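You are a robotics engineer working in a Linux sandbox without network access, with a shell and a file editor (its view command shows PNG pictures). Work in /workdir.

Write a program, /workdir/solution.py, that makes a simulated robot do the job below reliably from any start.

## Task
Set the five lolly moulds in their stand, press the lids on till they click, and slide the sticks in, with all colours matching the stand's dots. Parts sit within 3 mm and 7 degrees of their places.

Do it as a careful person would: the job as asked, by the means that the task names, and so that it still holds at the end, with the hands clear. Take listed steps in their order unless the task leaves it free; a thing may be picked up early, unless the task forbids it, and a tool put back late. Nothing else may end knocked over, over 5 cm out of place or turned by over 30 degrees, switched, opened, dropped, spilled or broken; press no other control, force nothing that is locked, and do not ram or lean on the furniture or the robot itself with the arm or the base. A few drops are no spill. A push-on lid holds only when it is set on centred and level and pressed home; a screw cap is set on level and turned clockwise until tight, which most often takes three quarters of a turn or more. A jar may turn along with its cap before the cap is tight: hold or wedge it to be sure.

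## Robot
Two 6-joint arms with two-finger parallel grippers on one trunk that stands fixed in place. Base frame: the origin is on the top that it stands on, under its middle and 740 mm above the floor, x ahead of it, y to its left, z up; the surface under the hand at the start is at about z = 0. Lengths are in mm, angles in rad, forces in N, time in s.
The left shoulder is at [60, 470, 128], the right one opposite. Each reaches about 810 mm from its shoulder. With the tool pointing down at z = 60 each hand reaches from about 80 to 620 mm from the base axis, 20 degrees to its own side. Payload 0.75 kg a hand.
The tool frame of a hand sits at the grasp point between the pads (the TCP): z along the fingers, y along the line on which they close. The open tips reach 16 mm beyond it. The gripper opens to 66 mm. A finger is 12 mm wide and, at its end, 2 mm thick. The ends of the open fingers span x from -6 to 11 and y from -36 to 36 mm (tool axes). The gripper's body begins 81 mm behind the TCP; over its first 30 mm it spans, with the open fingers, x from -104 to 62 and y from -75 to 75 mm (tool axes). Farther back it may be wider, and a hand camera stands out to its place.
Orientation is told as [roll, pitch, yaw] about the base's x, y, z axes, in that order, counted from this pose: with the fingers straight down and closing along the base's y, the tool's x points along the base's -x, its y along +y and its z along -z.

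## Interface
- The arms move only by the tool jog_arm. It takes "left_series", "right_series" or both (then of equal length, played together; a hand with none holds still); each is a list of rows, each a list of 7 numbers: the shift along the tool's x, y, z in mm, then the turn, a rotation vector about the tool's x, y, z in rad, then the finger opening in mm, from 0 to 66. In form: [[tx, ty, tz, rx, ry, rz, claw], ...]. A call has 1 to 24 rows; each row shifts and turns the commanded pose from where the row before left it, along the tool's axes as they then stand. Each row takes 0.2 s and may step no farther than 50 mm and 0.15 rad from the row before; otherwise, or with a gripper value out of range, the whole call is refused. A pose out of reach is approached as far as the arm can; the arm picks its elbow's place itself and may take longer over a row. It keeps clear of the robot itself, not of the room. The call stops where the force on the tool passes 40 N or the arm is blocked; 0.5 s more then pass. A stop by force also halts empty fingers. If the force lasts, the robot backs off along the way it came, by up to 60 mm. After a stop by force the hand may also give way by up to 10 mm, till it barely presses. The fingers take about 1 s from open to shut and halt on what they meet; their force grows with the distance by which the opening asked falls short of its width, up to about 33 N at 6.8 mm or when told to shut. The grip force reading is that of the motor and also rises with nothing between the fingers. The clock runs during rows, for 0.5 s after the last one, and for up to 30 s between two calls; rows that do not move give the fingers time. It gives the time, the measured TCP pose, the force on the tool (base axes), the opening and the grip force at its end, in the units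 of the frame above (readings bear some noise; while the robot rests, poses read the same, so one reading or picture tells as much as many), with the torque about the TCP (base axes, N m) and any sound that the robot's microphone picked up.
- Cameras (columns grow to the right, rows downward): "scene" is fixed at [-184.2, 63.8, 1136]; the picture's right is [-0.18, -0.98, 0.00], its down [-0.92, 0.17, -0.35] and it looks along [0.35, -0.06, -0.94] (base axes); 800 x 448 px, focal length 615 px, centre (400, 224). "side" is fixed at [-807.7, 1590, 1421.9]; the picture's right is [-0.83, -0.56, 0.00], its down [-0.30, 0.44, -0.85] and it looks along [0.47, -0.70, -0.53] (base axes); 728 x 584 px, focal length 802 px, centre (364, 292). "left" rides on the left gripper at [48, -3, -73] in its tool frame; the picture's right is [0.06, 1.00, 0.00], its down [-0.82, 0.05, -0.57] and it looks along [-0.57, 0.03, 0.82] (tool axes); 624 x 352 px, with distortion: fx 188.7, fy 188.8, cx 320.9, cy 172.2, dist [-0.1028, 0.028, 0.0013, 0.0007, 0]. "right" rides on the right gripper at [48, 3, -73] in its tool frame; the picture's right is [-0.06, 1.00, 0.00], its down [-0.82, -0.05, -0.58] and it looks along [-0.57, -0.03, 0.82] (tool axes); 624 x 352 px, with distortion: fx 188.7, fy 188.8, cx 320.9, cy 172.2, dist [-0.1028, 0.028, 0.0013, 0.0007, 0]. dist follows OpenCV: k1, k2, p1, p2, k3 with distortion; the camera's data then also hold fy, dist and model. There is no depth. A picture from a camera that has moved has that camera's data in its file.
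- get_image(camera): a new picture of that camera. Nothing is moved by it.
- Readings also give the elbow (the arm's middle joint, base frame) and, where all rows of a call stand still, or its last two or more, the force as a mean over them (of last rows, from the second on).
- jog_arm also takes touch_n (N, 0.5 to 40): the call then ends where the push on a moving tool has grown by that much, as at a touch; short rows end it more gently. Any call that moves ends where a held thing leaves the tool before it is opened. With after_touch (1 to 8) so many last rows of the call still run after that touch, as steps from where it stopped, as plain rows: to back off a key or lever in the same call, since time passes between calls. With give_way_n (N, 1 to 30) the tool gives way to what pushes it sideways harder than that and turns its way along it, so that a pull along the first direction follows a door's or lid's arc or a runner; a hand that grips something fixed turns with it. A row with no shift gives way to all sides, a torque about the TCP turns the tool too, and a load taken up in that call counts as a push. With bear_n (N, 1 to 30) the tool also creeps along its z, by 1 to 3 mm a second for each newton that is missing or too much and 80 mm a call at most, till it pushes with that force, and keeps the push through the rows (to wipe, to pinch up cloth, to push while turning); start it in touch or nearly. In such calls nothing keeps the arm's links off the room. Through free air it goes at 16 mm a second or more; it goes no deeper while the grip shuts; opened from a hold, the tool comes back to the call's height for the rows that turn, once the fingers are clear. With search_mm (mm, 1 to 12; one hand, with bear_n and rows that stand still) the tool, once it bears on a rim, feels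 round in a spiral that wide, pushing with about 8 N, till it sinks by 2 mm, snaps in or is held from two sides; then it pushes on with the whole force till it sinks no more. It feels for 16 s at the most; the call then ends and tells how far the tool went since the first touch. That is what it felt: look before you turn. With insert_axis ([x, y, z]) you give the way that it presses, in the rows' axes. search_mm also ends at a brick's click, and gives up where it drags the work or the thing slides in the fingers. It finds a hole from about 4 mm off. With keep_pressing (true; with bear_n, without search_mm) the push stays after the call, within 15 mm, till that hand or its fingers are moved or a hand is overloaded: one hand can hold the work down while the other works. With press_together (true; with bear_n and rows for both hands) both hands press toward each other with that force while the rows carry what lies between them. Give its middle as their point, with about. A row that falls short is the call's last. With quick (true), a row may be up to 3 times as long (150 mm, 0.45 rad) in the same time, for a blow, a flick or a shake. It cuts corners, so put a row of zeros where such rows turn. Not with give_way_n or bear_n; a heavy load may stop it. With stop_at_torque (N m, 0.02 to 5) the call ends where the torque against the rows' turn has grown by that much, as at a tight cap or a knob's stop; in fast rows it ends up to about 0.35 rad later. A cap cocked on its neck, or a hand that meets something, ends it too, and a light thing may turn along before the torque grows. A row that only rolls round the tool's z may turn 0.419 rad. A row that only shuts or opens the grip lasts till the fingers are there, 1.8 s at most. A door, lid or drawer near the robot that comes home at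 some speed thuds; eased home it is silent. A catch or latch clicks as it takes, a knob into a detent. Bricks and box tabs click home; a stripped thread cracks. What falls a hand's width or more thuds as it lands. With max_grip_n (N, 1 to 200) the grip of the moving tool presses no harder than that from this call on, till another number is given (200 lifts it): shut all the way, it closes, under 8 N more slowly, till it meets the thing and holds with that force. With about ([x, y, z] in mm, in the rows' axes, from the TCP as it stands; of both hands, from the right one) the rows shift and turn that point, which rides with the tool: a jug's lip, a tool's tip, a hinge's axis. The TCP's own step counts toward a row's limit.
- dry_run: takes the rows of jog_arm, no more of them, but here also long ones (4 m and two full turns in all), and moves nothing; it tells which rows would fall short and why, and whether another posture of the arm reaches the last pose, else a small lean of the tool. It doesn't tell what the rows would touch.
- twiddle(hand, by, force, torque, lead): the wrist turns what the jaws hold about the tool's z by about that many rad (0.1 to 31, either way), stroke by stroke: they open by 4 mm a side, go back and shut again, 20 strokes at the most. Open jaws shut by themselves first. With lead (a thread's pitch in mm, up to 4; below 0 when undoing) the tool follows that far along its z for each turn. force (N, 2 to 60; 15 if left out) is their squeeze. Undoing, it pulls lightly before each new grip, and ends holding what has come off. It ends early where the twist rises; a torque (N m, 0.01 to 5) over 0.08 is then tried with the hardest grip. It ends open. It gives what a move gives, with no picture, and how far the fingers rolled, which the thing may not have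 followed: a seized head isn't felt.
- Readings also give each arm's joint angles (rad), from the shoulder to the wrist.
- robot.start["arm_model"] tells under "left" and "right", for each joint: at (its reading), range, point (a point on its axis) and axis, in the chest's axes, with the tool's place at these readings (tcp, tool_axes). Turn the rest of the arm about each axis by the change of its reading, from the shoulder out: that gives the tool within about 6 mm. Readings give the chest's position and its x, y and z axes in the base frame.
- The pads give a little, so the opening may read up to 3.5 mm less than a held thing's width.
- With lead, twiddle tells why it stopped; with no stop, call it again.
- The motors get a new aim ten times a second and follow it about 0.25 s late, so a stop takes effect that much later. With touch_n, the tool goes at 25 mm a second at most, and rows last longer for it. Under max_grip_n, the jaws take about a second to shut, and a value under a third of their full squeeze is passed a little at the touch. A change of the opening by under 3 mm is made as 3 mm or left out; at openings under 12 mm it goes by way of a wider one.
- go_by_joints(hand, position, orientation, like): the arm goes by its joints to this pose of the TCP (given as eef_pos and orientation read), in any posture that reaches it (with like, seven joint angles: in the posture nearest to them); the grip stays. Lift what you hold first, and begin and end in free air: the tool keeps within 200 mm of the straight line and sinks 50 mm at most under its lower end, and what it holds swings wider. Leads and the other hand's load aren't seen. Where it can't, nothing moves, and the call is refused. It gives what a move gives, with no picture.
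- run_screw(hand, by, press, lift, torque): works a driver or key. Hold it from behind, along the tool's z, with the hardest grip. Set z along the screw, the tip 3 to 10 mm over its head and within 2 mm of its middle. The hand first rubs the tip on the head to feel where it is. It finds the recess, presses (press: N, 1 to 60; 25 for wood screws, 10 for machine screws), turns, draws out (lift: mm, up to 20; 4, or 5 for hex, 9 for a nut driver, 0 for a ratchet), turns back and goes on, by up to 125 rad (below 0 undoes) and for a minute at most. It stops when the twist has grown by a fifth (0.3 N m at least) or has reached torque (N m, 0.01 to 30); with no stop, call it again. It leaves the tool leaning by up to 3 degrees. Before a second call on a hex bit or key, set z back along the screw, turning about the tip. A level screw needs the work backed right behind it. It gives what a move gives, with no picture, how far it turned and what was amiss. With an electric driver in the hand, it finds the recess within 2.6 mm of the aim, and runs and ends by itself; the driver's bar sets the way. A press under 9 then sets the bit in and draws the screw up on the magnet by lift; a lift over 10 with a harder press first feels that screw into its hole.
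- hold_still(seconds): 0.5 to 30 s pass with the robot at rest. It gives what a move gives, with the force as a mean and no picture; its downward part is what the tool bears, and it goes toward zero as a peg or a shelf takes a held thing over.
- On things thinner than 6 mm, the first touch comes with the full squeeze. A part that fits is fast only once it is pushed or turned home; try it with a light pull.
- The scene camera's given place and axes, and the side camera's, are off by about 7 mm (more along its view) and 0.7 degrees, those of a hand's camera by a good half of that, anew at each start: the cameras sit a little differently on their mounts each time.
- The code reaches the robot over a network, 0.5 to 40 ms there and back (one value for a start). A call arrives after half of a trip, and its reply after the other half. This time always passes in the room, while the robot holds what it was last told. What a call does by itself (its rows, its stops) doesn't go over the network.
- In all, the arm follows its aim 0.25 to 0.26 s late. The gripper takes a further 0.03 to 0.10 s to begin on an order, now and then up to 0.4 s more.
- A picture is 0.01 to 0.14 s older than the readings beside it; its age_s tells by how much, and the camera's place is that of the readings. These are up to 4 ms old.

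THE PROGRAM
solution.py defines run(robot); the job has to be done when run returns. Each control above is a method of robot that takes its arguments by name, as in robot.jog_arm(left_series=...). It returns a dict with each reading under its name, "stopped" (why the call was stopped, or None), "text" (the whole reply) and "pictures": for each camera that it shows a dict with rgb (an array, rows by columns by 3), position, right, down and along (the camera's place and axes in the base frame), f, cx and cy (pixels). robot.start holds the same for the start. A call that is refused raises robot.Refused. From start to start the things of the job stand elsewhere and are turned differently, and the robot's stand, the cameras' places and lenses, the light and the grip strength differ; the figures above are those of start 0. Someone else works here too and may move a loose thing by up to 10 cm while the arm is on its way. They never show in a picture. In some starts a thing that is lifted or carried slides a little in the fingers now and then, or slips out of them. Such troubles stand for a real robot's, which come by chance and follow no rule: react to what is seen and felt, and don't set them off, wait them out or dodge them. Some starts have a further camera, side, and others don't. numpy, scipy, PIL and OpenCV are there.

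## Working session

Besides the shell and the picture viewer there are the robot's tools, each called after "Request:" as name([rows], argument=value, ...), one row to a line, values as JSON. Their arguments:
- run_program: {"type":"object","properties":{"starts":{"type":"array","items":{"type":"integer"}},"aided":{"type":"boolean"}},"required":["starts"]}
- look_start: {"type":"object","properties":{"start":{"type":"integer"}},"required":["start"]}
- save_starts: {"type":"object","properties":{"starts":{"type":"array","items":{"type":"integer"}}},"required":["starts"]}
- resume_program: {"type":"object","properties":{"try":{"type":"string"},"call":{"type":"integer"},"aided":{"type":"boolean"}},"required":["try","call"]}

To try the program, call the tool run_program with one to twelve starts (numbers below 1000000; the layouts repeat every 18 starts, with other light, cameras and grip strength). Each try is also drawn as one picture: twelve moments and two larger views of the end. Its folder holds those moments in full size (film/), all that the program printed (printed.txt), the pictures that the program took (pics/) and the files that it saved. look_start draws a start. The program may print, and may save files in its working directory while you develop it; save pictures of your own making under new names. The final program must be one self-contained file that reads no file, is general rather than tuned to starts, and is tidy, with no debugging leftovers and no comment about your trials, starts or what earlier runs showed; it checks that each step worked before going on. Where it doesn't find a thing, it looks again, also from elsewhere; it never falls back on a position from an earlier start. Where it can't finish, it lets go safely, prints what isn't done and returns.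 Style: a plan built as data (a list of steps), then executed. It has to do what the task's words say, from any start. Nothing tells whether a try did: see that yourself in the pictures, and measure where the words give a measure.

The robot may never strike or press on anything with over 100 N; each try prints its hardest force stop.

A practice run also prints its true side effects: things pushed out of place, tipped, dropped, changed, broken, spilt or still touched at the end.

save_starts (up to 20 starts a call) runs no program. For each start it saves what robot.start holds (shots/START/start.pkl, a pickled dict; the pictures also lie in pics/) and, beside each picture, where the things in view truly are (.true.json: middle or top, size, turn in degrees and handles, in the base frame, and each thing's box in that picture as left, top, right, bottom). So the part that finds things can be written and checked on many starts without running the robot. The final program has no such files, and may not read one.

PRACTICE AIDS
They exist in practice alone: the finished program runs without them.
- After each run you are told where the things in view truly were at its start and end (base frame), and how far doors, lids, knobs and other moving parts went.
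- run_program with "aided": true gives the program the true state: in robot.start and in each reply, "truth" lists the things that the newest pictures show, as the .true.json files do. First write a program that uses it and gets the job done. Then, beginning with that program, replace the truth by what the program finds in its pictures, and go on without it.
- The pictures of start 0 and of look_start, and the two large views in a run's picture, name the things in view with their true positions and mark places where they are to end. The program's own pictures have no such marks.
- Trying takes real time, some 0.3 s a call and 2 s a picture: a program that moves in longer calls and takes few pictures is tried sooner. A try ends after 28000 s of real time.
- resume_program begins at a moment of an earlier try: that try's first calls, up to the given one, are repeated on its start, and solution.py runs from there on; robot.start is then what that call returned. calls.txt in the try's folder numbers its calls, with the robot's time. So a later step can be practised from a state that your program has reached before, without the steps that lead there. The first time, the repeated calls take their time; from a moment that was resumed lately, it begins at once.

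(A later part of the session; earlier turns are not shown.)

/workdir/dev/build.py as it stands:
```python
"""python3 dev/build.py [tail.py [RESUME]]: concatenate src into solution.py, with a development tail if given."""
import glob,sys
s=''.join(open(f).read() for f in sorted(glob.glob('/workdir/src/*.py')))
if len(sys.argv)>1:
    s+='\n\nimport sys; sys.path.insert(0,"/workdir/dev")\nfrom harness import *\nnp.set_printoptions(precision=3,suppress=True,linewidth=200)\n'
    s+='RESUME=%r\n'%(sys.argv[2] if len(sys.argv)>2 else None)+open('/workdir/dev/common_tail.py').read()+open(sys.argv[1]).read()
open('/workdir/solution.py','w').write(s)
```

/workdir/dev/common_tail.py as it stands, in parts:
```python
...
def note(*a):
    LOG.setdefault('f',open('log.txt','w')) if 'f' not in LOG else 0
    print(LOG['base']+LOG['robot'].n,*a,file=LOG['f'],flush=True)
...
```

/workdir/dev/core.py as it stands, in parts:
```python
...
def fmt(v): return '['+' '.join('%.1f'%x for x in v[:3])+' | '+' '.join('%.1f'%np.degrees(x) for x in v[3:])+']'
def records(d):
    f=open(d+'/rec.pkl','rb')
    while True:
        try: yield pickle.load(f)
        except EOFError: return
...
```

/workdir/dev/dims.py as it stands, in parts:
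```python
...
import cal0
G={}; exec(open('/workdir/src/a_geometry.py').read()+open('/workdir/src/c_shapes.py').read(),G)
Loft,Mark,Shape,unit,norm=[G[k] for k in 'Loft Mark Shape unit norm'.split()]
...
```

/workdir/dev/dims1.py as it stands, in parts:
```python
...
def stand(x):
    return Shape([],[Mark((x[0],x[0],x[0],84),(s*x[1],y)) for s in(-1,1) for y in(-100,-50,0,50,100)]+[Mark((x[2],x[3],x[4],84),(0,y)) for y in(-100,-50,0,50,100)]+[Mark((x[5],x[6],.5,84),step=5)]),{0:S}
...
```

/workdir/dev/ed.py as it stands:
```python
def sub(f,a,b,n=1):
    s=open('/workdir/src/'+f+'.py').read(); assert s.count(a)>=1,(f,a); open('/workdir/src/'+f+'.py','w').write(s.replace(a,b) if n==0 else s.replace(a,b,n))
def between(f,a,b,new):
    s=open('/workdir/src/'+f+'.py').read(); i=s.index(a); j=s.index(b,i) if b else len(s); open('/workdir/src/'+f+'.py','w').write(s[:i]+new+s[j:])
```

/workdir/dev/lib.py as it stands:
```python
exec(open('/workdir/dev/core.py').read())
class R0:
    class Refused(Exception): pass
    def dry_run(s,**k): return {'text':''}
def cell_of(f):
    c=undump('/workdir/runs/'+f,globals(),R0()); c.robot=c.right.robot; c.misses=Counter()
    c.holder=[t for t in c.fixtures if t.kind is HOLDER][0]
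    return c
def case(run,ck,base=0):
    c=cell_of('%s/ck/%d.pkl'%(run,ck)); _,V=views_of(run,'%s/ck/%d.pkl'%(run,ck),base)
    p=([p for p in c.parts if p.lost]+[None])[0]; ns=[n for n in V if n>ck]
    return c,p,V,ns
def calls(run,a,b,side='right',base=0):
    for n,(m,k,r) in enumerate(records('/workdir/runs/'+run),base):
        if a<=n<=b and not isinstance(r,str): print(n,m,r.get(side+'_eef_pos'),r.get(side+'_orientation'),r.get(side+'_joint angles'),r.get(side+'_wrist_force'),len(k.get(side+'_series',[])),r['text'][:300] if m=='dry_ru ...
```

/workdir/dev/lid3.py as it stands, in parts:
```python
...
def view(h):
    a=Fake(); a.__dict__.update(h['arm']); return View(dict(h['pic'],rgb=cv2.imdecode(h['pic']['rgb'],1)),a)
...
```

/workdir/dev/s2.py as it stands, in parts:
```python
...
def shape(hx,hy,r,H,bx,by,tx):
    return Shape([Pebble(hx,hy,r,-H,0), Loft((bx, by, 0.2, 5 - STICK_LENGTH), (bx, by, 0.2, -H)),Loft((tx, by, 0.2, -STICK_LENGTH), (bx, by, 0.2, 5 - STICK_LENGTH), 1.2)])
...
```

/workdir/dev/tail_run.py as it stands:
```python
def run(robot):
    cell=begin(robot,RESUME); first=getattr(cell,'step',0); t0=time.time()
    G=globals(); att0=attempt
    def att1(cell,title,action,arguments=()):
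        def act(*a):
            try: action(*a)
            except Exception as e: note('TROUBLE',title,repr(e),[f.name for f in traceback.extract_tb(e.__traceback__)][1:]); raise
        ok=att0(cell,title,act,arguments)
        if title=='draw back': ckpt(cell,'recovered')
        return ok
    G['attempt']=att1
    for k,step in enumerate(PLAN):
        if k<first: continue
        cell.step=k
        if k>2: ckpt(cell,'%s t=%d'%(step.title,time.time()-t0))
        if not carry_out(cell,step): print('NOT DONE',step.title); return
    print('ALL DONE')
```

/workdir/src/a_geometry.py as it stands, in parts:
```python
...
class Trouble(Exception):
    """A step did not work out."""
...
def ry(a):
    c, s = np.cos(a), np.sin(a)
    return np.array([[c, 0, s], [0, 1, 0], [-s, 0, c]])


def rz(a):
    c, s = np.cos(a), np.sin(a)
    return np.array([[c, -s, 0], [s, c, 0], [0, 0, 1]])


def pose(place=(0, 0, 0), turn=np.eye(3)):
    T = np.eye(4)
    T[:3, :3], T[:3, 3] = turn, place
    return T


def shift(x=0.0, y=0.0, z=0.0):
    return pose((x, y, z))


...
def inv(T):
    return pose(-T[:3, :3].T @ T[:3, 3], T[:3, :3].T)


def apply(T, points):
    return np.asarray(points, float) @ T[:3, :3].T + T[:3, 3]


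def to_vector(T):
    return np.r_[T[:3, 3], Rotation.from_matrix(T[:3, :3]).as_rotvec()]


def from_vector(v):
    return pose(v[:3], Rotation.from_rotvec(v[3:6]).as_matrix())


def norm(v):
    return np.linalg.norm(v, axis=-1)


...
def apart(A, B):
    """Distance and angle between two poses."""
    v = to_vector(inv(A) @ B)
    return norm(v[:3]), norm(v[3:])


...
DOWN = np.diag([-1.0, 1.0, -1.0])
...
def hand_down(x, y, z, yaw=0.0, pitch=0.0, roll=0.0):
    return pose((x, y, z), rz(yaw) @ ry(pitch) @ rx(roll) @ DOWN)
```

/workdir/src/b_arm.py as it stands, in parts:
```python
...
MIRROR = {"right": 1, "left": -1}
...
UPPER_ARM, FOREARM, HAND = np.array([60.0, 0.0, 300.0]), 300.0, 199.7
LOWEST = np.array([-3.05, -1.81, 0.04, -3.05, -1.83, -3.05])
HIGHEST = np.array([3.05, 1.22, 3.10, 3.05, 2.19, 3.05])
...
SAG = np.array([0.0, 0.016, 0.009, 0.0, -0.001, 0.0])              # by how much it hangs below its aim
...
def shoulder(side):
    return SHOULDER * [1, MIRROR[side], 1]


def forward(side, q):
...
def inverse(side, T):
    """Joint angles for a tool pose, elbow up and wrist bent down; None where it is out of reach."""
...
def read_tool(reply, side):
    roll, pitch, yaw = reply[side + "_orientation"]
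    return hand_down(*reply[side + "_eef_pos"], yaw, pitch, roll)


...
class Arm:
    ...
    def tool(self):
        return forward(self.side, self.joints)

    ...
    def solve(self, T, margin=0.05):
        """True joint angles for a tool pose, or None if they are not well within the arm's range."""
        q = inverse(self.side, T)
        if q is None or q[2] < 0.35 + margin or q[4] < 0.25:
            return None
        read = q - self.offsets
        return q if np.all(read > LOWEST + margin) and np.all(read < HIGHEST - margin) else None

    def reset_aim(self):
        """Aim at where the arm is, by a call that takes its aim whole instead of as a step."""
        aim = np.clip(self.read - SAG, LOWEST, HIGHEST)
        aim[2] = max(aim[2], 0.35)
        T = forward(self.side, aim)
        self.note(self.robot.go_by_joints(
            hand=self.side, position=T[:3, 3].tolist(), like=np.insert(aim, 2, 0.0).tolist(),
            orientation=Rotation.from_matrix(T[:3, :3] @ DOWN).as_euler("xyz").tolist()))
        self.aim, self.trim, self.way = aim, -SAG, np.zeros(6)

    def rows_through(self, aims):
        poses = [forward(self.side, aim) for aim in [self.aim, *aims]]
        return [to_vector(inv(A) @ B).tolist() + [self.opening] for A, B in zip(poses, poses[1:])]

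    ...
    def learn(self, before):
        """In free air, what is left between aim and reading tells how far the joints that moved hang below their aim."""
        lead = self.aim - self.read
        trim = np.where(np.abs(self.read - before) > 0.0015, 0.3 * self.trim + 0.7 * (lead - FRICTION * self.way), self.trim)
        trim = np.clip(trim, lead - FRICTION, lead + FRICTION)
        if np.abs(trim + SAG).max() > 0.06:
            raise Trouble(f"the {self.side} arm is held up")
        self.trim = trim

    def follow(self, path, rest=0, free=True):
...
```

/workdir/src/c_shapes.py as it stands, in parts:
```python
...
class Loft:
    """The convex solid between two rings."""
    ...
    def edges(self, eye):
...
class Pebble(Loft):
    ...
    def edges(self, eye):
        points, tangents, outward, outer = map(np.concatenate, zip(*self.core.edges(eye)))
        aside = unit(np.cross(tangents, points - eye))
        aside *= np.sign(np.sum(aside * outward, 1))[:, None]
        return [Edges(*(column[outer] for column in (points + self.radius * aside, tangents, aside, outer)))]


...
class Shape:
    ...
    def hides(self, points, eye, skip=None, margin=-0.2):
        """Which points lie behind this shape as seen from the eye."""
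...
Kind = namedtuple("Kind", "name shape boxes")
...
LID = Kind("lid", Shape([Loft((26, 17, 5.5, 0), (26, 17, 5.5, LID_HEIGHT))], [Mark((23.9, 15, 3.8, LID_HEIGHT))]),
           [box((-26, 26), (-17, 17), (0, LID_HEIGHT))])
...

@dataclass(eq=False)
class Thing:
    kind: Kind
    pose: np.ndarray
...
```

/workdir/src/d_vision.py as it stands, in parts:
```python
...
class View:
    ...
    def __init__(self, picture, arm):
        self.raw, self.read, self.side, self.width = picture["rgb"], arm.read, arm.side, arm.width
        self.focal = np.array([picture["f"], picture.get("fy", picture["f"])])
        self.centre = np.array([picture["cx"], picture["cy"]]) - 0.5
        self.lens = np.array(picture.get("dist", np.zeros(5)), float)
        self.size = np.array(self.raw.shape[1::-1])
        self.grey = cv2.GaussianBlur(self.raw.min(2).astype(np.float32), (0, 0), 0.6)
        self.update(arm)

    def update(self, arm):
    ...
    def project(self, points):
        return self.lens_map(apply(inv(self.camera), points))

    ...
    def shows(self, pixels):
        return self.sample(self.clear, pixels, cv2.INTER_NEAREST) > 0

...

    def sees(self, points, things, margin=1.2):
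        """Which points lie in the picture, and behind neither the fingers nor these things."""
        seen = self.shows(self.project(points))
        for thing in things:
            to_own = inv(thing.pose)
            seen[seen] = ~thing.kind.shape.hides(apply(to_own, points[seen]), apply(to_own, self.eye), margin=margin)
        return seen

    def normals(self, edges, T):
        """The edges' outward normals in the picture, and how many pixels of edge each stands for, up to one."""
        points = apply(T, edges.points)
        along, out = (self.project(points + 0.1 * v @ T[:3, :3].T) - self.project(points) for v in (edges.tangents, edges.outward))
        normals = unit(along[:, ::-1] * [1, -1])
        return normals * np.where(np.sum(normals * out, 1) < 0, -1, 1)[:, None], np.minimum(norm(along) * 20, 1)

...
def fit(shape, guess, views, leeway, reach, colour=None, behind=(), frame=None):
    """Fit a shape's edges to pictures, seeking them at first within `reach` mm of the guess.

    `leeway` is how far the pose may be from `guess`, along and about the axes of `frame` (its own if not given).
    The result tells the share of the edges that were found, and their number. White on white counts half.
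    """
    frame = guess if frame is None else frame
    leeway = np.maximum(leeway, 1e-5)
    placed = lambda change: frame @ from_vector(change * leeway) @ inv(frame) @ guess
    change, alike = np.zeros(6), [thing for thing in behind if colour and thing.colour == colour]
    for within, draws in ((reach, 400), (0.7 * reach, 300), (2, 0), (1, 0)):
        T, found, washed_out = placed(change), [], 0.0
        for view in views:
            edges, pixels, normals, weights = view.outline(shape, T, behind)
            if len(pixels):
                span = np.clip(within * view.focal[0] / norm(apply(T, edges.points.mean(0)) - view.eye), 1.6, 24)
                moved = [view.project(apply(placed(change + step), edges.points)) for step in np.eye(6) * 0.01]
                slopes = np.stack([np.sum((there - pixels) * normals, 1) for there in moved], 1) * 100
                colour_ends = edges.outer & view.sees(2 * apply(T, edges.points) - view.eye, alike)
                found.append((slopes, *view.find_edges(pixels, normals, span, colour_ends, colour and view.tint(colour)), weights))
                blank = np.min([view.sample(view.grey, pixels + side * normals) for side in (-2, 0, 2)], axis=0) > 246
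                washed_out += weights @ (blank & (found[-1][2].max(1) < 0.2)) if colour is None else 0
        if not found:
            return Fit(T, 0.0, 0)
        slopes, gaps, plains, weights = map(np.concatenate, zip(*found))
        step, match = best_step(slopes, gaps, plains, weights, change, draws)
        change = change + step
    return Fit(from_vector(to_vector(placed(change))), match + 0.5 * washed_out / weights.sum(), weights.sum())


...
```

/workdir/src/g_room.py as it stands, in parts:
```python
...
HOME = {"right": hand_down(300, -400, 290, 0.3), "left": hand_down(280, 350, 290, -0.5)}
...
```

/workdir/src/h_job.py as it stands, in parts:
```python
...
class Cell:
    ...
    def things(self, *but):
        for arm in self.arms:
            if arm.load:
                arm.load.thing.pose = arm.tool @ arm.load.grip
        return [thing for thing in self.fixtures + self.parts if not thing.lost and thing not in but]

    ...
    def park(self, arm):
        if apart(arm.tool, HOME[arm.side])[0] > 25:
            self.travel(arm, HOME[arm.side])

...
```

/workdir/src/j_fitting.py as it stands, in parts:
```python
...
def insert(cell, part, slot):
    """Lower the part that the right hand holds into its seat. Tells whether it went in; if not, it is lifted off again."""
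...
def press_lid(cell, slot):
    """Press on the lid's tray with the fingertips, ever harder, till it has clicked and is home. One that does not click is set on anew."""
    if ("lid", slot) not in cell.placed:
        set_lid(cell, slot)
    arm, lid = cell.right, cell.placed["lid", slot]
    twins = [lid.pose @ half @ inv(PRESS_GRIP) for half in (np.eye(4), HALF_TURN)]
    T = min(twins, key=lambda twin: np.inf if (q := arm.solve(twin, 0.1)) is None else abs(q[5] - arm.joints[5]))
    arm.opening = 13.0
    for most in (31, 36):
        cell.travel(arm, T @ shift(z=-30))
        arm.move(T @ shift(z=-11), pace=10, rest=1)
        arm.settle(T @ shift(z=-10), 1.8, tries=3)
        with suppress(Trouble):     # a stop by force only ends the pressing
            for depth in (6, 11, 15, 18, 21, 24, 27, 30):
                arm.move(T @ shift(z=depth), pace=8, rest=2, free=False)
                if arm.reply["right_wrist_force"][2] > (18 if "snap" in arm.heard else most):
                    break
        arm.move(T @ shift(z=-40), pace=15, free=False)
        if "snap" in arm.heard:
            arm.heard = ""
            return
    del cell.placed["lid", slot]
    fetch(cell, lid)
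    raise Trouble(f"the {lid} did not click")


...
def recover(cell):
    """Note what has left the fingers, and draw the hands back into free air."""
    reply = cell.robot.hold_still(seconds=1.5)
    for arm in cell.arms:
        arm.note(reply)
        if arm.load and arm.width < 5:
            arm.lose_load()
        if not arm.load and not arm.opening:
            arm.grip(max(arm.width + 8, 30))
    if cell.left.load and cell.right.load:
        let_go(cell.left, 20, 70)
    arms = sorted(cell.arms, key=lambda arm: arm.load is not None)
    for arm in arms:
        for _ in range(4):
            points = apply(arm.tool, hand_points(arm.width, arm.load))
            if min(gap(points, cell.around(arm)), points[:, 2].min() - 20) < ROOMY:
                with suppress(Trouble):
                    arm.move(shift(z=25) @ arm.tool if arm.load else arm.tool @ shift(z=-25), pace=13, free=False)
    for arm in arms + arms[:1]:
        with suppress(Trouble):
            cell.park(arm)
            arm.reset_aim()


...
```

View /tmp/a.png

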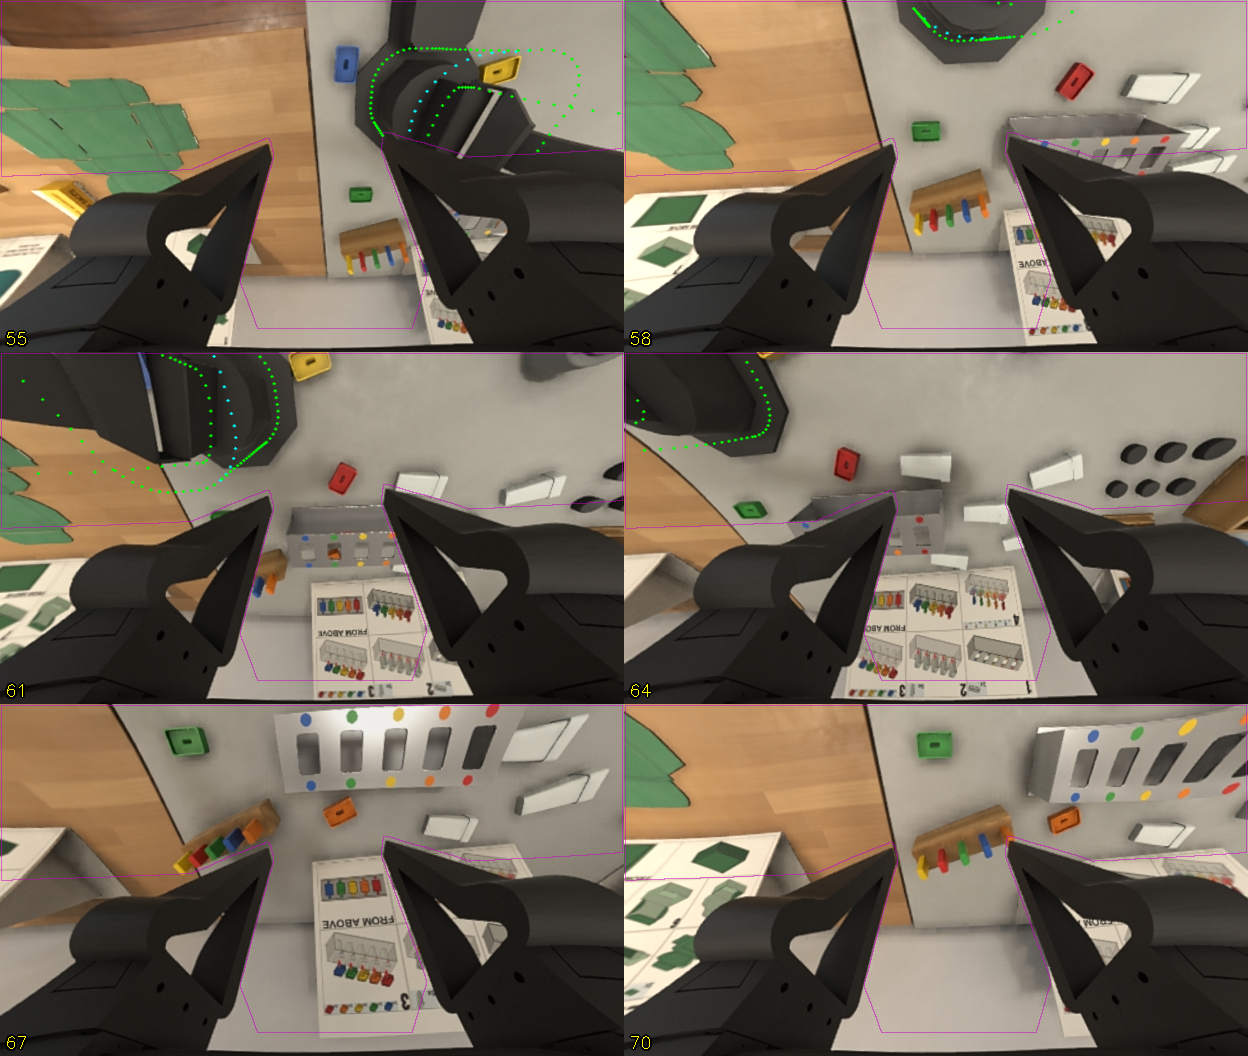

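```bash
cd /workdir && python3 - <<'E'
exec(open('dev/ed.py').read())
sub('c_shapes','''

@dataclass(eq=False)''','''
PEDESTAL = Kind("arm's base", Shape([Loft((74, 74, 60, 0), (74, 74, 60, 75), 30), Loft((45, 45, 30, 75), (45, 45, 30, 170), 30)]), [])
LINK = Kind("upper arm", Shape([Loft((45, 38, 25, 0), (45, 38, 25, 300), 30)]), [])


@dataclass(eq=False)''')
sub('d_vision','''        self.size = np.array(self.raw.shape[1::-1])
''','''        self.size = np.array(self.raw.shape[1::-1])
        self.body = [Thing(PEDESTAL, pose(shoulder(arm.side) * [1, 1, 0])),
                     Thing(LINK, pose(shoulder(arm.side), rz(MIRROR[arm.side] * arm.read[0]) @ ry(arm.read[1])) @ shift(x=15))]
''')
sub('d_vision','''and behind neither the fingers nor these things."""
        seen = self.shows(self.project(points))
        for thing in things:''','''and behind neither the fingers, the arm nor these things."""
        seen = self.shows(self.project(points))
        for thing in [*things, *self.body]:''')
sub('d_vision','''                colour_ends = edges.outer & view.sees(2 * apply(T, edges.points) - view.eye, alike)
''','''                colour_ends = edges.outer & ~view.hidden(2 * apply(T, edges.points) - view.eye, alike)
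''')
between('d_vision','    def sees(','    def normals(','''    def hidden(self, points, things):
        """Which points lie behind these things."""
        hidden = np.zeros(len(points), bool)
        for thing in things:
            to_own = inv(thing.pose)
            hidden[~hidden] = thing.kind.shape.hides(apply(to_own, points[~hidden]), apply(to_own, self.eye), margin=1.2)
        return hidden

    def sees(self, points, things):
        """Which points lie in the picture, and behind neither the fingers, the arm nor these things."""
        seen = self.shows(self.project(points))
        seen[seen] = ~self.hidden(points[seen], [*things, *self.body])
        return seen

''')
sub('b_arm','''        if q is None or q[2] < 0.35 + margin or q[4] < 0.25:
            return None
''','''        out = norm((apply(T, (0, 0, -HAND)) - shoulder(self.side))[:2])
        if q is None or q[2] < 0.35 + margin or q[4] < 0.25 or out < 100:
            return None
''')
sub('b_arm','''"""True joint angles for a tool pose, or None if they are not well within the arm's range."""''','''"""True joint angles for a tool pose, or None if they are near the end of their range or near a dead point."""''')
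between('b_arm','    def reset_aim(','    def rows_through(','''    def go_by_joints(self, q):
        """Go to these true joint angles by a call that takes its aim whole, so that no error of earlier steps is left in it."""
        aim = np.clip(q - self.offsets - SAG, LOWEST, HIGHEST)
        aim[2] = max(aim[2], 0.35)
        T = forward(self.side, aim)
        self.note(self.robot.go_by_joints(
            hand=self.side, position=T[:3, 3].tolist(), like=np.insert(aim, 2, 0.0).tolist(),
            orientation=Rotation.from_matrix(T[:3, :3] @ DOWN).as_euler("xyz").tolist()))
        self.aim, self.trim, self.way = aim, -SAG, np.zeros(6)

''')
sub('h_job','        arm.reset_aim()\n','        arm.go_by_joints(arm.joints)\n')
sub('j_fitting','''        with suppress(Trouble):
            cell.park(arm)
            arm.reset_aim()
''','''        with suppress(Trouble):
            cell.park(arm)
    for arm in arms:
        if arm.tool[2, 3] > 190:
            arm.go_by_joints(arm.solve(HOME[arm.side]))
''')
E
grep -n "\.sees(" src/*.py | grep -c margin; grep -n reset_aim src/*.py dev/tail*.py dev/common_tail.py; cat dev/v3.py | head -40
```

```text
0
dev/tail_a.py:3:    arm.reset_aim(); cell.travel(arm,HOME['right'])
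exec(open('/workdir/dev/lib.py').read())
def survey_of(run):
    f=sorted(glob.glob(f'runs/{run}/ck/*.pkl'),key=lambda f:int(os.path.basename(f)[:-4]))[0]; n=int(os.path.basename(f)[:-4])
    c=cell_of(f[5:]); out={'left':[],'right':[]}; h=open(f'runs/{run}/rec.pkl','rb')
    for k in range(n+1):
        m,kw,r=pickle.load(h)
        if m=='get_image':
            a=getattr(c,kw['camera']); p=unpack(r)['pictures'][a.side]; a.read=inverse(a.side,read_camera(p)@inv(a.given_mount)); a.width=66; out[a.side].append(View(p,a))
    return c,{'left':out['left'][-6:],'right':out['right'][8:]}
for run in sys.argv[1:]:
    c,V=survey_of(run); k=int(run.split('start')[1]); TR=truth(k); t=time.time()
    err=lambda p,name: min(norm(p[:2]-np.array(x['centre'])[:2]) for x in TR if x['name']==name)
    behind=[t for t in c.fixtures if t.kind in(STAND,CARD)]
    holder,sticks=find_sticks(V['right'],behind)
    s='sticks %s'%[round(err(p.pose[:3,3],'lolly stick')) for p in sticks]
    old={p.colour:p.pose[:3,3] for p in c.parts if p.kind is STICK}; s+=' same' if all(norm(old[p.colour]-p.pose[:3,3])<8 for p in sticks) else ' DIFFERENT'
    behind+=[holder]+sticks
    for col in HUES: s+=' | '+col[0]+' '+' '.join('%.2f/%d/%d'%(r.match,r.count,err(r.pose[:3,3],'mould lid')) for r in find(LID_UPRIGHT,col,V['right'],behind,TABLE,2))
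    s+=' || '+' '.join('%.2f/%d'%(r.match,err(middle(MOULD,r.pose),'lolly mould')) for r in find(MOULD_LYING,None,V['right']+V['left'],behind,MOULD_AREA,6))
    print(run,s,round(time.time()-t),flush=True)
```

```bash
cd /workdir && python3 dev/v3.py 026_start51 021_start33 026_start54 026_start55 026_start52 && python3 dev/build.py dev/tail_run.py 026_start51/ck/464.pkl
```

```text
026_start51 sticks [3, 2, 2, 3, 3] same | r 0.81/605/2 | o 0.82/589/2 | y 0.79/251/2 | g 0.85/560/2 | b 0.72/181/4 || 0.90/2 0.85/2 0.94/3 0.83/1 0.82/1 14
021_start33 sticks [2, 2, 1, 1, 1] same | r 0.82/605/1 | o 0.82/582/1 | y 0.83/250/1 | g 0.83/539/1 | b 0.75/181/1 || 0.91/2 0.86/1 0.84/1 0.86/1 0.85/0 14
026_start54 sticks [13, 11, 13, 12, 12] same | r 0.78/553/10 | o 0.76/596/8 | y 0.74/553/8 | g 0.73/608/5 | b 0.71/359/6 || 0.90/3 0.85/6 0.83/2 0.91/3 0.75/4 13
026_start55 sticks [3, 4, 3, 3, 4] same | r 0.70/607/6 | o 0.79/589/4 | y 0.82/515/6 | g 0.82/579/3 | b 0.74/521/4 || 0.95/6 0.89/5 0.87/7 0.82/5 0.77/6 15
026_start52 sticks [4, 4, 5, 5, 4] same | r 0.77/605/2 | o 0.77/577/3 | y 0.78/470/4 | g 0.89/592/3 | b 0.84/588/2 || 0.86/3 0.84/1 0.83/3 0.83/3 0.83/2 15
```

Request:
resume_program(try="026_start51", call=464)

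```text
start 51: the program ran to its end; ended at 856 s after 263 calls; force stops 0; side effects: none; picture: runs/027_start51/film.png
truly, at the start (base frame, mm): lolly mould middle [207.0, -154.0, 12.0], turned 84.0 degrees; lolly stick middle [427.0, -549.0, 58.0], turned -71.0 degrees; lolly mould middle [306.0, -47.0, 12.0], turned 91.0 degrees; lolly stick middle [394.0, -452.0, 58.0], turned -71.0 degrees; lolly mould middle [432.0, -124.0, 12.0], turned 85.0 degrees; lolly stick middle [439.0, -581.0, 58.0], turned -71.0 degrees; lolly mould middle [229.0, 73.0, 12.0], turned 112.0 degrees; lolly stick middle [416.0, -517.0, 58.0], turned -71.0 degrees; lolly mould middle [382.0, 42.0, 12.0], turned 111.0 degrees; lolly stick middle [405.0, -485.0, 58.0], turned -71.0 degrees; mould lid middle [195.0, -296.0, 9.0], turned -119.0 degrees; mould lid middle [399.0, -323.0, 9.0], turned -155.0 degrees; mould lid middle [18.0, -339.0, 9.0], turned -165.0 degrees; mould lid middle [273.0, -552.0, 9.0], turned 178.0 degrees; mould lid middle [1.0, -589.0, 9.0], turned -96.0 degrees; ice block middle [420.0, 510.0, 44.0], turned -90.0 degrees
truly, at the end (base frame, mm): lolly mould middle [306.0, -166.0, 57.0], turned 90.0 degrees; lolly stick middle [306.0, -166.0, 98.0], turned -90.0 degrees; lolly mould middle [306.0, -265.0, 57.0], turned 90.0 degrees; lolly stick middle [306.0, -215.0, 98.0], turned -90.0 degrees; lolly mould middle [306.0, -215.0, 57.0], turned 90.0 degrees; lolly stick middle [306.0, -266.0, 98.0], turned -89.0 degrees; lolly mould middle [306.0, -365.0, 57.0], turned 90.0 degrees; lolly stick middle [304.0, -315.0, 98.0], turned -89.0 degrees; lolly mould middle [305.0, -314.0, 57.0], turned 90.0 degrees; lolly stick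 middle [306.0, -365.0, 98.0], turned -90.0 degrees; mould lid middle [306.0, -166.0, 103.0], turned -90.0 degrees; mould lid middle [306.0, -215.0, 103.0], turned -90.0 degrees; mould lid middle [306.0, -265.0, 103.0], turned 90.0 degrees; mould lid middle [305.0, -314.0, 103.0], turned 90.0 degrees; mould lid middle [306.0, -365.0, 103.0], turned -90.0 degrees; short divider middle [349.0, 275.0, 35.0], turned -90.0 degrees
ALL DONE
```

```bash
cd /workdir; grep -n "TROUBLE\|STOP" runs/026_start54/log.txt runs/026_start47/log.txt runs/026_start49/log.txt | cut -c1-240; cat > /tmp/a.py <<'E'
exec(open('/workdir/dev/lib.py').read())
ck=sorted(glob.glob('/workdir/runs/026_start54/ck/*.pkl'),key=lambda f:int(os.path.basename(f)[:-4]))[0]
c=cell_of(ck[len('/workdir/runs/'):]); print(c.right.offsets,c.left.offsets,fmt(to_vector(c.stand.pose)))
for p in c.parts:
    if p.kind is LID: print(p,fmt(to_vector(p.pose)),p.lost)
E
python3 /tmp/a.py; sed -n '/ckpt slide stick 1/,$p' runs/026_start47/log.txt | grep "fit locate \|settle\|grip right 0" | cut -c1-130
```

```text
runs/026_start54/log.txt:164:439 TROUBLE set lid 5 on its mould Trouble('the left arm is held up') ['set_lid', 'place', 'fetch', 'search', 'views_over', 'view_of', 'follow', 'learn']
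runs/026_start49/log.txt:97:312 STOP right stopped in row 5 (right hand): the held thing left the tool; the commanded pose is now the measured one
runs/026_start49/log.txt:98:312 TROUBLE set lid 1 on its mould Trouble('stopped in row 5 (right hand): the held thing left the tool') ['set_lid', 'place', 'fetch', 'pick', 'move', 'follow', 'send']
[-0.003 -0.001  0.007 -0.039  0.04  -0.008] [ 0.008  0.004 -0.006  0.025 -0.023  0.043] [299.0 -219.7 0.0 | 0.0 0.0 -0.9]
red lid [190.1 -475.2 0.3 | -0.2 -0.3 0.3] False
orange lid [189.1 -353.4 0.2 | -0.4 -0.2 119.5] False
yellow lid [398.5 -153.2 1.0 | 0.1 -0.5 113.6] False
green lid [153.5 -201.8 2.0 | -0.1 -0.6 123.0] False
blue lid [300.0 -180.0 0.0 | 0.0 0.0 0.0] True
459 fit locate red m 1.00 n 63 [-0.7 -1.5 0.7 | -0.1 0.0 -0.2] at [ 319.1 -439.7  109.7]
461 fit locate red m 1.00 n 78 [-0.1 -0.1 0.4 | 0.0 -0.3 -1.1] at [ 318.9 -439.8  110.1]
462 settle right 0 [0.3 -1.2 -0.9 | 0.4 -0.1 -0.1]
463 grip right 0 {'max_grip_n': 18.0} -> 10.3 16.6 None
469 settle right 0 [-0.1 -0.4 -0.3 | -0.0 -0.1 0.5]
481 fit locate orange m 0.98 n 63 [1.8 -1.4 0.2 | 0.1 -0.1 -0.8] at [ 308.6 -338.5  109.2]
483 fit locate orange m 1.00 n 79 [-0.8 -0.0 1.7 | -0.0 -0.4 0.1] at [ 307.6 -338.6  110.8]
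484 settle right 0 [-0.6 -1.0 -1.0 | 0.2 0.1 -0.4]
485 grip right 0 {'max_grip_n': 18.0} -> 10.3 16.6 None
495 settle right 4 [0.4 1.0 1.2 | 0.2 0.0 -0.1]
507 fit locate yellow m 1.00 n 62 [-2.6 -1.5 0.7 | 0.1 -0.0 -0.8] at [ 321.5 -473.5  109.7]
509 fit locate yellow m 1.00 n 79 [-0.3 -0.1 1.4 | 0.0 -0.3 -0.4] at [ 321.1 -473.6  111.1]
510 settle right 0 [-0.9 -0.8 -0.1 | -0.1 0.1 0.0]
511 grip right 0 {'max_grip_n': 18.0} -> 10.1 17.2 None
521 settle right 4 [0.2 0.8 -0.0 | 0.1 0.1 0.3]
533 fit locate green m 1.00 n 61 [-1.9 -1.6 0.9 | -0.1 -0.1 -1.5] at [ 313.5 -406.   109.9]
535 fit locate green m 1.00 n 79 [-0.5 0.0 0.9 | 0.1 -0.2 0.5] at [ 312.9 -406.1  110.8]
536 settle right 0 [-0.3 -0.3 -0.5 | -0.1 -0.0 0.6]
537 grip right 0 {'max_grip_n': 18.0} -> 10.1 16.5 None
547 settle right 4 [0.6 0.2 -1.9 | -0.4 -0.4 -0.0]
562 fit locate blue m 1.00 n 61 [-1.7 -1.7 1.1 | 0.1 -0.1 -1.0] at [ 309.4 -372.5  110.1]
564 fit locate blue m 1.00 n 79 [-0.9 0.0 1.7 | 0.1 -0.4 0.2] at [ 308.4 -372.5  111.8]
565 settle right 0 [0.0 0.1 -0.6 | -0.1 0.0 0.2]
566 grip right 0 {'max_grip_n': 18.0} -> 10.1 16.9 None
572 settle right 0 [-0.4 -0.1 0.5 | 0.3 0.0 0.2]
```

```bash
cd /workdir && cat > /tmp/a.py <<'E'
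exec(open('/workdir/dev/lib.py').read())
for run,a,b in (('026_start54',430,440),('025_start42',81,93)):
  R=list(records('/workdir/runs/'+run)) if 0 else records('/workdir/runs/'+run)
  aim=None
  for n,(m,k,r) in enumerate(R):
    if n>b: break
    if isinstance(r,str): continue
    if m=='go_by_joints' and k['hand']=='left': aim=hand_down(*k['position'],k['orientation'][2],k['orientation'][1],k['orientation'][0])
    if m=='jog_arm' and 'left_series' in k:
        for row in k['left_series']: aim=aim@from_vector(np.array(row[:6]))
        if n>=a or n%25==0:
            T=read_tool(r,'left'); print(n,'aim',inverse('left',aim),'read',inverse('left',T),np.delete(r['left_joint angles'],2),fmt(np.r_[T[:3,3]-aim[:3,3],0,0,0]))
E
python3 /tmp/a.py
```

```text
200 aim [0.726 0.526 1.316 0.72  1.596 1.115] read [0.732 0.533 1.329 0.709 1.597 1.11 ] [0.731 0.534 1.328 0.71  1.597 1.11 ] [-3.9 2.4 -8.1 | 0.0 0.0 0.0]
275 aim [ 0.787  0.647  1.06  -0.06   1.517 -0.507] read [ 0.784  0.646  1.076 -0.059  1.51  -0.505] [ 0.784  0.648  1.075 -0.058  1.511 -0.506] [-0.9 2.6 -3.9 | 0.0 0.0 0.0]
436 aim [ 1.151  0.584  0.642 -0.009  1.622  1.118] read [ 1.153  0.605  0.631 -0.014  1.642  1.117] [ 1.152  0.607  0.628 -0.012  1.642  1.117] [-0.3 0.3 -8.9 | 0.0 0.0 0.0]
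439 aim [ 1.19   0.707  0.535 -0.006  1.394  1.159] read [ 1.19   0.768  0.457 -0.006  1.446  1.154] [ 1.19   0.77   0.456 -0.005  1.445  1.154] [1.1 -2.9 -13.0 | 0.0 0.0 0.0]
83 aim [ 0.747  0.579  0.597 -0.053  1.858  0.726] read [ 0.74   0.588  0.609 -0.051  1.861  0.719] [ 0.74   0.588  0.611 -0.051  1.859  0.719] [2.0 3.0 -8.6 | 0.0 0.0 0.0]
86 aim [ 0.923  0.472  0.864 -0.051  1.383  0.904] read [ 0.917  0.503  0.875 -0.052  1.383  0.898] [ 0.916  0.504  0.873 -0.051  1.382  0.897] [4.1 0.5 -21.6 | 0.0 0.0 0.0]
89 aim [ 0.961  0.259  1.076 -0.067  1.783  0.942] read [ 0.959  0.29   1.067 -0.066  1.794  0.938] [ 0.958  0.293  1.065 -0.066  1.794  0.937] [2.7 -2.3 -10.7 | 0.0 0.0 0.0]
92 aim [ 1.097  0.686  0.393 -0.052  1.947  1.08 ] read [ 1.091  0.75   0.291 -0.053  2.003  1.075] [ 1.091  0.756  0.281 -0.052  2.007  1.073] [3.8 -1.0 -5.6 | 0.0 0.0 0.0]
```

```bash
cd /workdir && python3 - <<'E'
exec(open('dev/ed.py').read())
sub('b_arm','''        if np.abs(trim + SAG).max() > 0.06:
            raise Trouble(f"the {self.side} arm is held up")
        self.trim = trim
''','''        distance, angle = apart(forward(self.side, self.read), forward(self.side, self.read + trim + SAG))
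        if distance > 32 or angle > 0.09:
            raise Trouble(f"the {self.side} arm is held up")
        self.trim = np.clip(trim, -SAG - 0.06, -SAG + 0.06)
''')
E
cat > /tmp/a.py <<'E'
exec(open('/workdir/dev/lib.py').read())
for run in sorted(glob.glob('/workdir/runs/026*')):
  aim={}; out=[]
  for n,(m,k,r) in enumerate(records(run)):
    if isinstance(r,str) or n>460: continue
    if m=='go_by_joints': aim[k['hand']]=hand_down(*k['position'],k['orientation'][2],k['orientation'][1],k['orientation'][0])
    if m=='jog_arm':
        s=list(k)[0][:-7]
        for row in k[s+'_series']: aim[s]=aim[s]@from_vector(np.array(row[:6]))
        T=read_tool(r,s); q=inverse(s,aim[s])
        if r['stopped']: aim[s]=T
        elif q is not None and r[s+'_width']>20: out.append((*apart(forward(s,q+SAG),T),n))
  out=np.array(out); print(run[-11:],np.percentile(out[:,0],[50,90,99,100]),np.percentile(out[:,1],[50,90,99,100]),out[out[:,0].argmax(),2])
E
python3 /tmp/a.py
```

```text
026_start47 [ 5.089  9.279 12.119 16.167] [0.013 0.021 0.028 0.032] 117.0
026_start49 [ 4.945  9.157 14.    16.293] [0.013 0.022 0.029 0.034] 276.0
026_start50 [ 4.979  8.757 12.518 12.937] [0.013 0.021 0.029 0.031] 106.0
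026_start51 [ 4.76   9.298 15.466 16.77 ] [0.013 0.021 0.031 0.033] 191.0
026_start52 [ 5.14  10.176 13.796 18.692] [0.013 0.022 0.03  0.034] 112.0
026_start53 [ 5.282  8.529 12.264 17.044] [0.013 0.023 0.029 0.037] 153.0
026_start54 [ 4.651  8.405 12.861 16.539] [0.012 0.022 0.031 0.035] 154.0
026_start55 [ 5.413  9.377 13.103 14.525] [0.013 0.02  0.03  0.032] 376.0
```

```bash
cd /workdir && sed -i 's/if distance > 32 or angle > 0.09:/if distance > 30 or angle > 0.08:/' src/b_arm.py && cat dev/tail_drop.py; cat dev/harness.py | head -30
```

```text
CAP[:]=[3500,3300]
def run(robot):
    cell=begin(robot,RESUME); first=getattr(cell,'step',0); t0=time.time()
    G=globals(); att0=attempt; G['TRIES']=4
    rng=np.random.default_rng(int(abs(cell.right.read.sum())*1e4)+OPTS.get('seed',0)); plan={}
    def att1(cell,title,action,arguments=()):
        def act(*a):
            try: action(*a)
            except Exception as e: note('TROUBLE',title,repr(e),[f.name for f in traceback.extract_tb(e.__traceback__)][1:]); raise
        ok=att0(cell,title,act,arguments)
        if title=='draw back': ckpt(cell,'recovered')
        return ok
    G['attempt']=att1
    fol0=Arm.follow
    def fol1(s,path,rest=0,free=True):
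        if s.load and free and plan.get('rows') is not None:
            if len(path)<=plan['rows']: plan['rows']-=len(path)
            else:
                j=plan['rows']; plan['rows']=None; part=s.load.thing
                if j: fol0(s,path[:j])
                note('DROP',part,s.side,'at',middle(part.kind,s.tool@s.load.grip).round())
                s.opening=min(s.width+7,66); fol0(s,path[j:j+2],3); s.grip(0)
        return fol0(s,path,rest,free)
    Arm.follow=fol1
    look0=Arm.look
    def look1(s):
        v=look0(s); return v
    dead=set()
    for k,step in enumerate(PLAN):
        if k<first: continue
        cell.step=k
        if step.arguments and step.arguments[0] in dead: continue
        if k>2: ckpt(cell,'%s t=%d'%(step.title,time.time()-t0))
        span={set_mould:42,set_lid:22,slide_stick:13}.get(step.action)
        plan['rows']=int(rng.integers(3,span)) if span and step.action.__name__ in OPTS['drop'] else None
        if not carry_out(cell,step):
            print('NOT DONE',step.title); note('NOTDONE',step.title)
            if not step.arguments: return
            dead.add(step.arguments[0])
            if step.action is set_mould:
                gone=[p for p in cell.loose(MOULD) if p.lost]
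                if gone: cell.parts.remove(gone[0])
        if step.title==OPTS.get('until'): break
    print('END',dead)
OPTS=dict(drop=("slide_stick",))
"""Recording and replay of robot calls, for development."""
import pickle, cv2, numpy as np, time, sys
def pack(r):
    r=dict(r); r['pictures']={k:dict(p,rgb=cv2.imencode('.png',np.ascontiguousarray(p['rgb']),[cv2.IMWRITE_PNG_COMPRESSION,1])[1]) for k,p in (r.get('pictures') or {}).items()}; return r
def unpack(r):
    r=dict(r); r['pictures']={k:dict(p,rgb=cv2.imdecode(p['rgb'],1)) for k,p in r['pictures'].items()}; return r
CAP=[2200,2400]
class Recorder:
    def __init__(s,robot,name='rec.pkl'):
        s.r=robot; s.Refused=robot.Refused; s.start=robot.start; s.f=open(name,'wb'); s.n=0; s.t0=time.time(); s.put(('start',{},pack(robot.start)))
    def put(s,x): pickle.dump(x,s.f); s.f.flush()
    def __getattr__(s,m):
        def call(**kw):
            s.n+=1
            if s.n>CAP[0] or time.time()-s.t0>CAP[1]: raise End('dev cap')
            try: r=getattr(s.r,m)(**kw)
            except s.Refused as e: s.put((m,kw,str(e))); raise
            s.put((m,kw,pack(r))); return r
        return call
def load(d):
    out=[]; f=open(d+'/rec.pkl','rb')
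    while True:
        try: out.append(pickle.load(f))
        except EOFError: return out
class End(Exception): pass
class Replay:
    class Refused(Exception): pass
    def __init__(s,d,strict=True,stop=None):
        s.log=load(d); s.start=unpack(s.log[0][2]); s.n=0; s.strict=strict; s.stop=stop
    def __getattr__(s,m):
```

```bash
cd /workdir && sed -i 's/^OPTS=.*/OPTS=dict(drop=("set_lid","set_mould"),until="press lid 5 till it clicks")/' dev/tail_drop.py && python3 dev/build.py dev/tail_drop.py
```

```text
(no output)
```

Request:
run_program(starts=[56,57,59])

```text
start 56: the program ran to its end; ended at 1408 s after 1059 calls; force stops 0; side effects: none; picture: runs/028_start56/film.png
truly, at the start (base frame, mm): lolly mould middle [158.0, 31.0, 12.0], turned 115.0 degrees; lolly stick middle [411.0, -345.0, 58.0], turned -86.0 degrees; lolly mould middle [264.0, 54.0, 12.0], turned 94.0 degrees; lolly stick middle [405.0, -243.0, 58.0], turned -86.0 degrees; lolly mould middle [415.0, 57.0, 12.0], turned 75.0 degrees; lolly stick middle [414.0, -379.0, 58.0], turned -86.0 degrees; lolly mould middle [168.0, 172.0, 12.0], turned 90.0 degrees; lolly stick middle [409.0, -311.0, 58.0], turned -86.0 degrees; lolly mould middle [338.0, 186.0, 12.0], turned 81.0 degrees; lolly stick middle [407.0, -277.0, 58.0], turned -86.0 degrees; mould lid middle [338.0, -482.0, 9.0], turned 143.0 degrees; mould lid middle [179.0, -264.0, 9.0], turned 52.0 degrees; mould lid middle [116.0, -177.0, 9.0], turned 143.0 degrees; mould lid middle [179.0, -71.0, 9.0], turned -141.0 degrees; mould lid middle [244.0, -383.0, 9.0], turned -151.0 degrees; lolly stand middle [305.0, -165.0, 42.0], turned -90.0 degrees
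truly, at the end (base frame, mm): lolly mould middle [306.0, -265.0, 57.0], turned 90.0 degrees; lolly stick middle [411.0, -345.0, 58.0], turned -86.0 degrees; lolly mould middle [304.0, -115.0, 57.0], turned 90.0 degrees; lolly stick middle [405.0, -243.0, 58.0], turned -86.0 degrees; lolly mould middle [305.0, -65.0, 57.0], turned 90.0 degrees; lolly stick middle [414.0, -379.0, 58.0], turned -86.0 degrees; lolly mould middle [305.0, -215.0, 57.0], turned -90.0 degrees; lolly stick middle [409.0, -311.0, 58.0], turned -86.0 degrees; lolly mould middle [305.0, -165.0, 57.0], turned -90.0 degrees; lolly stick middle [407.0, -277.0, 58.0], turned -86.0 degrees; mould lid middle [305.0, -65.0, 103.0], turned -90.0 degrees; mould lid middle [304.0, -115.0, 103.0], turned 90.0 degrees; mould lid middle [305.0, -165.0, 103.0], turned -91.0 degrees; mould lid middle [305.0, -215.0, 103.0], turned -90.0 degrees; mould lid middle [306.0, -265.0, 103.0], turned 91.0 degrees; lolly stand middle [305.0, -165.0, 42.0], turned -90.0 degrees
set mould 1 in the stand: the held thing left the fingers
set mould 2 in the stand: the held thing left the fingers
set mould 3 in the stand: the held thing left the fingers
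set mould 4 in the stand: the held thing left the fingers
set mould 5 in the stand: the held thing left the fingers
set lid 1 on its mould: the held thing left the fingers
set lid 1 on its mould: the red lid is upside down
set lid 1 on its mould: the red lid is not in its seat
set lid 3 on its mould: the held thing left the fingers
set lid 3 on its mould: the yellow lid is upside down
set lid 4 on its mould: the held thing left the fingers
set lid 5 on its mould: the held thing left the fingers
END set()

start 57: the program ran to its end; ended at 1463 s after 1158 calls; force stops 0; side effects: none; picture: runs/028_start57/film.png
truly, at the start (base frame, mm): lolly mould middle [173.0, -82.0, 12.0], turned 125.0 degrees; lolly stick middle [390.0, -456.0, 58.0], turned -92.0 degrees; lolly mould middle [295.0, 46.0, 12.0], turned 110.0 degrees; lolly stick middle [393.0, -354.0, 58.0], turned -92.0 degrees; lolly mould middle [418.0, -30.0, 12.0], turned 77.0 degrees; lolly stick middle [389.0, -490.0, 58.0], turned -92.0 degrees; lolly mould middle [199.0, 115.0, 12.0], turned 74.0 degrees; lolly stick middle [391.0, -422.0, 58.0], turned -92.0 degrees; lolly mould middle [412.0, 113.0, 12.0], turned 122.0 degrees; lolly stick middle [392.0, -388.0, 58.0], turned -92.0 degrees; mould lid middle [555.0, -455.0, 9.0], turned 39.0 degrees; mould lid middle [406.0, -276.0, 9.0], turned 82.0 degrees; mould lid middle [274.0, -435.0, 9.0], turned 93.0 degrees; mould lid middle [237.0, -502.0, 9.0], turned 15.0 degrees; mould lid middle [72.0, -220.0, 9.0], turned 26.0 degrees; short divider middle [385.0, 375.0, 35.0], turned -90.0 degrees
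truly, at the end (base frame, mm): lolly mould middle [305.0, -164.0, 57.0], turned -90.0 degrees; lolly stick middle [390.0, -456.0, 58.0], turned -92.0 degrees; lolly mould middle [305.0, -115.0, 57.0], turned -90.0 degrees; lolly stick middle [393.0, -354.0, 58.0], turned -92.0 degrees; lolly mould middle [304.0, -65.0, 57.0], turned -89.0 degrees; lolly stick middle [389.0, -490.0, 58.0], turned -92.0 degrees; lolly mould middle [305.0, -214.0, 57.0], turned -90.0 degrees; lolly stick middle [391.0, -422.0, 58.0], turned -92.0 degrees; lolly mould middle [306.0, -264.0, 57.0], turned -90.0 degrees; lolly stick middle [392.0, -388.0, 58.0], turned -92.0 degrees; mould lid middle [304.0, -65.0, 103.0], turned -89.0 degrees; mould lid middle [351.0, -126.0, 16.0], turned 148.0 degrees; mould lid middle [305.0, -164.0, 103.0], turned 90.0 degrees; mould lid middle [305.0, -214.0, 103.0], turned -90.0 degrees; mould lid middle [306.0, -264.0, 103.0], turned -90.0 degrees; lolly stand middle [305.0, -165.0, 42.0], turned -90.0 degrees
set mould 1 in the stand: the held thing left the fingers
set mould 2 in the stand: the held thing left the fingers
set mould 3 in the stand: the held thing left the fingers
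set mould 4 in the stand: the held thing left the fingers
set mould 5 in the stand: the held thing left the fingers
set lid 1 on its mould: the held thing left the fingers
set lid 2 on its mould: the held thing left the fingers
set lid 2 on its mould: the orange lid was not found
set lid 2 on its mould: the orange lid was not found
set lid 2 on its mould: the orange lid was not found
NOT DONE set lid 2 on its mould
set lid 3 on its mould: the held thing left the fingers
set lid 4 on its mould: the green lid is not where it was
set lid 4 on its mould: the held thing left the fingers
set lid 5 on its mould: the held thing left the fingers
set lid 5 on its mould: the blue lid is upside down
END {1}

start 59: the program ran to its end; ended at 1477 s after 1132 calls; force stops 0; side effects: none; picture: runs/028_start59/film.png
truly, at the start (base frame, mm): lolly mould middle [160.0, -56.0, 12.0], turned 119.0 degrees; lolly stick middle [419.0, -526.0, 58.0], turned -82.0 degrees; lolly mould middle [305.0, -13.0, 12.0], turned 77.0 degrees; lolly stick middle [405.0, -425.0, 58.0], turned -82.0 degrees; lolly mould middle [392.0, -14.0, 12.0], turned 104.0 degrees; lolly stick middle [423.0, -560.0, 58.0], turned -82.0 degrees; lolly mould middle [173.0, 118.0, 12.0], turned 83.0 degrees; lolly stick middle [414.0, -493.0, 58.0], turned -82.0 degrees; lolly mould middle [292.0, 136.0, 12.0], turned 81.0 degrees; lolly stick middle [410.0, -459.0, 58.0], turned -82.0 degrees; mould lid middle [544.0, -445.0, 9.0], turned 66.0 degrees; mould lid middle [254.0, -426.0, 9.0], turned 166.0 degrees; mould lid middle [225.0, -497.0, 9.0], turned -88.0 degrees; mould lid middle [213.0, -171.0, 9.0], turned -163.0 degrees; mould lid middle [332.0, -561.0, 9.0],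 turned -33.0 degrees; ice block middle [470.0, 560.0, 44.0], turned -90.0 degrees
truly, at the end (base frame, mm): lolly mould middle [354.0, -316.0, 57.0], turned 90.0 degrees; lolly stick middle [355.0, -114.0, 98.0], turned -90.0 degrees; lolly mould middle [356.0, -166.0, 57.0], turned -90.0 degrees; lolly stick middle [356.0, -166.0, 98.0], turned -91.0 degrees; lolly mould middle [355.0, -114.0, 57.0], turned 90.0 degrees; lolly stick middle [356.0, -215.0, 98.0], turned -91.0 degrees; lolly mould middle [356.0, -264.0, 57.0], turned -90.0 degrees; lolly stick middle [356.0, -265.0, 98.0], turned -90.0 degrees; lolly mould middle [356.0, -215.0, 57.0], turned -90.0 degrees; lolly stick middle [406.0, -459.0, 58.0], turned -82.0 degrees; mould lid middle [355.0, -114.0, 103.0], turned -90.0 degrees; mould lid middle [356.0, -166.0, 103.0], turned -90.0 degrees; mould lid middle [356.0, -215.0, 103.0], turned -90.0 degrees; mould lid middle [356.0, -264.0, 103.0], turned -90.0 degrees; mould lid middle [370.0, -542.0, 17.0], turned 144.0 degrees; bottle cap middle [250.0, 328.0, 8.0], turned -90.0 degrees
set mould 1 in the stand: the held thing left the fingers
set mould 2 in the stand: the held thing left the fingers
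set mould 2 in the stand: the mould is not where it was
set mould 3 in the stand: the held thing left the fingers
set mould 4 in the stand: the held thing left the fingers
set mould 5 in the stand: the held thing left the fingers
set lid 1 on its mould: the held thing left the fingers
set lid 2 on its mould: the held thing left the fingers
set lid 3 on its mould: the held thing left the fingers
set lid 4 on its mould: the held thing left the fingers
set lid 4 on its mould: the green lid is upside down
set lid 5 on its mould: the held thing left the fingers
set lid 5 on its mould: there is no way to grip the blue lid
set lid 5 on its mould: there is no way to grip the blue lid
set lid 5 on its mould: there is no way to grip the blue lid
NOT DONE set lid 5 on its mould
END {4}
```

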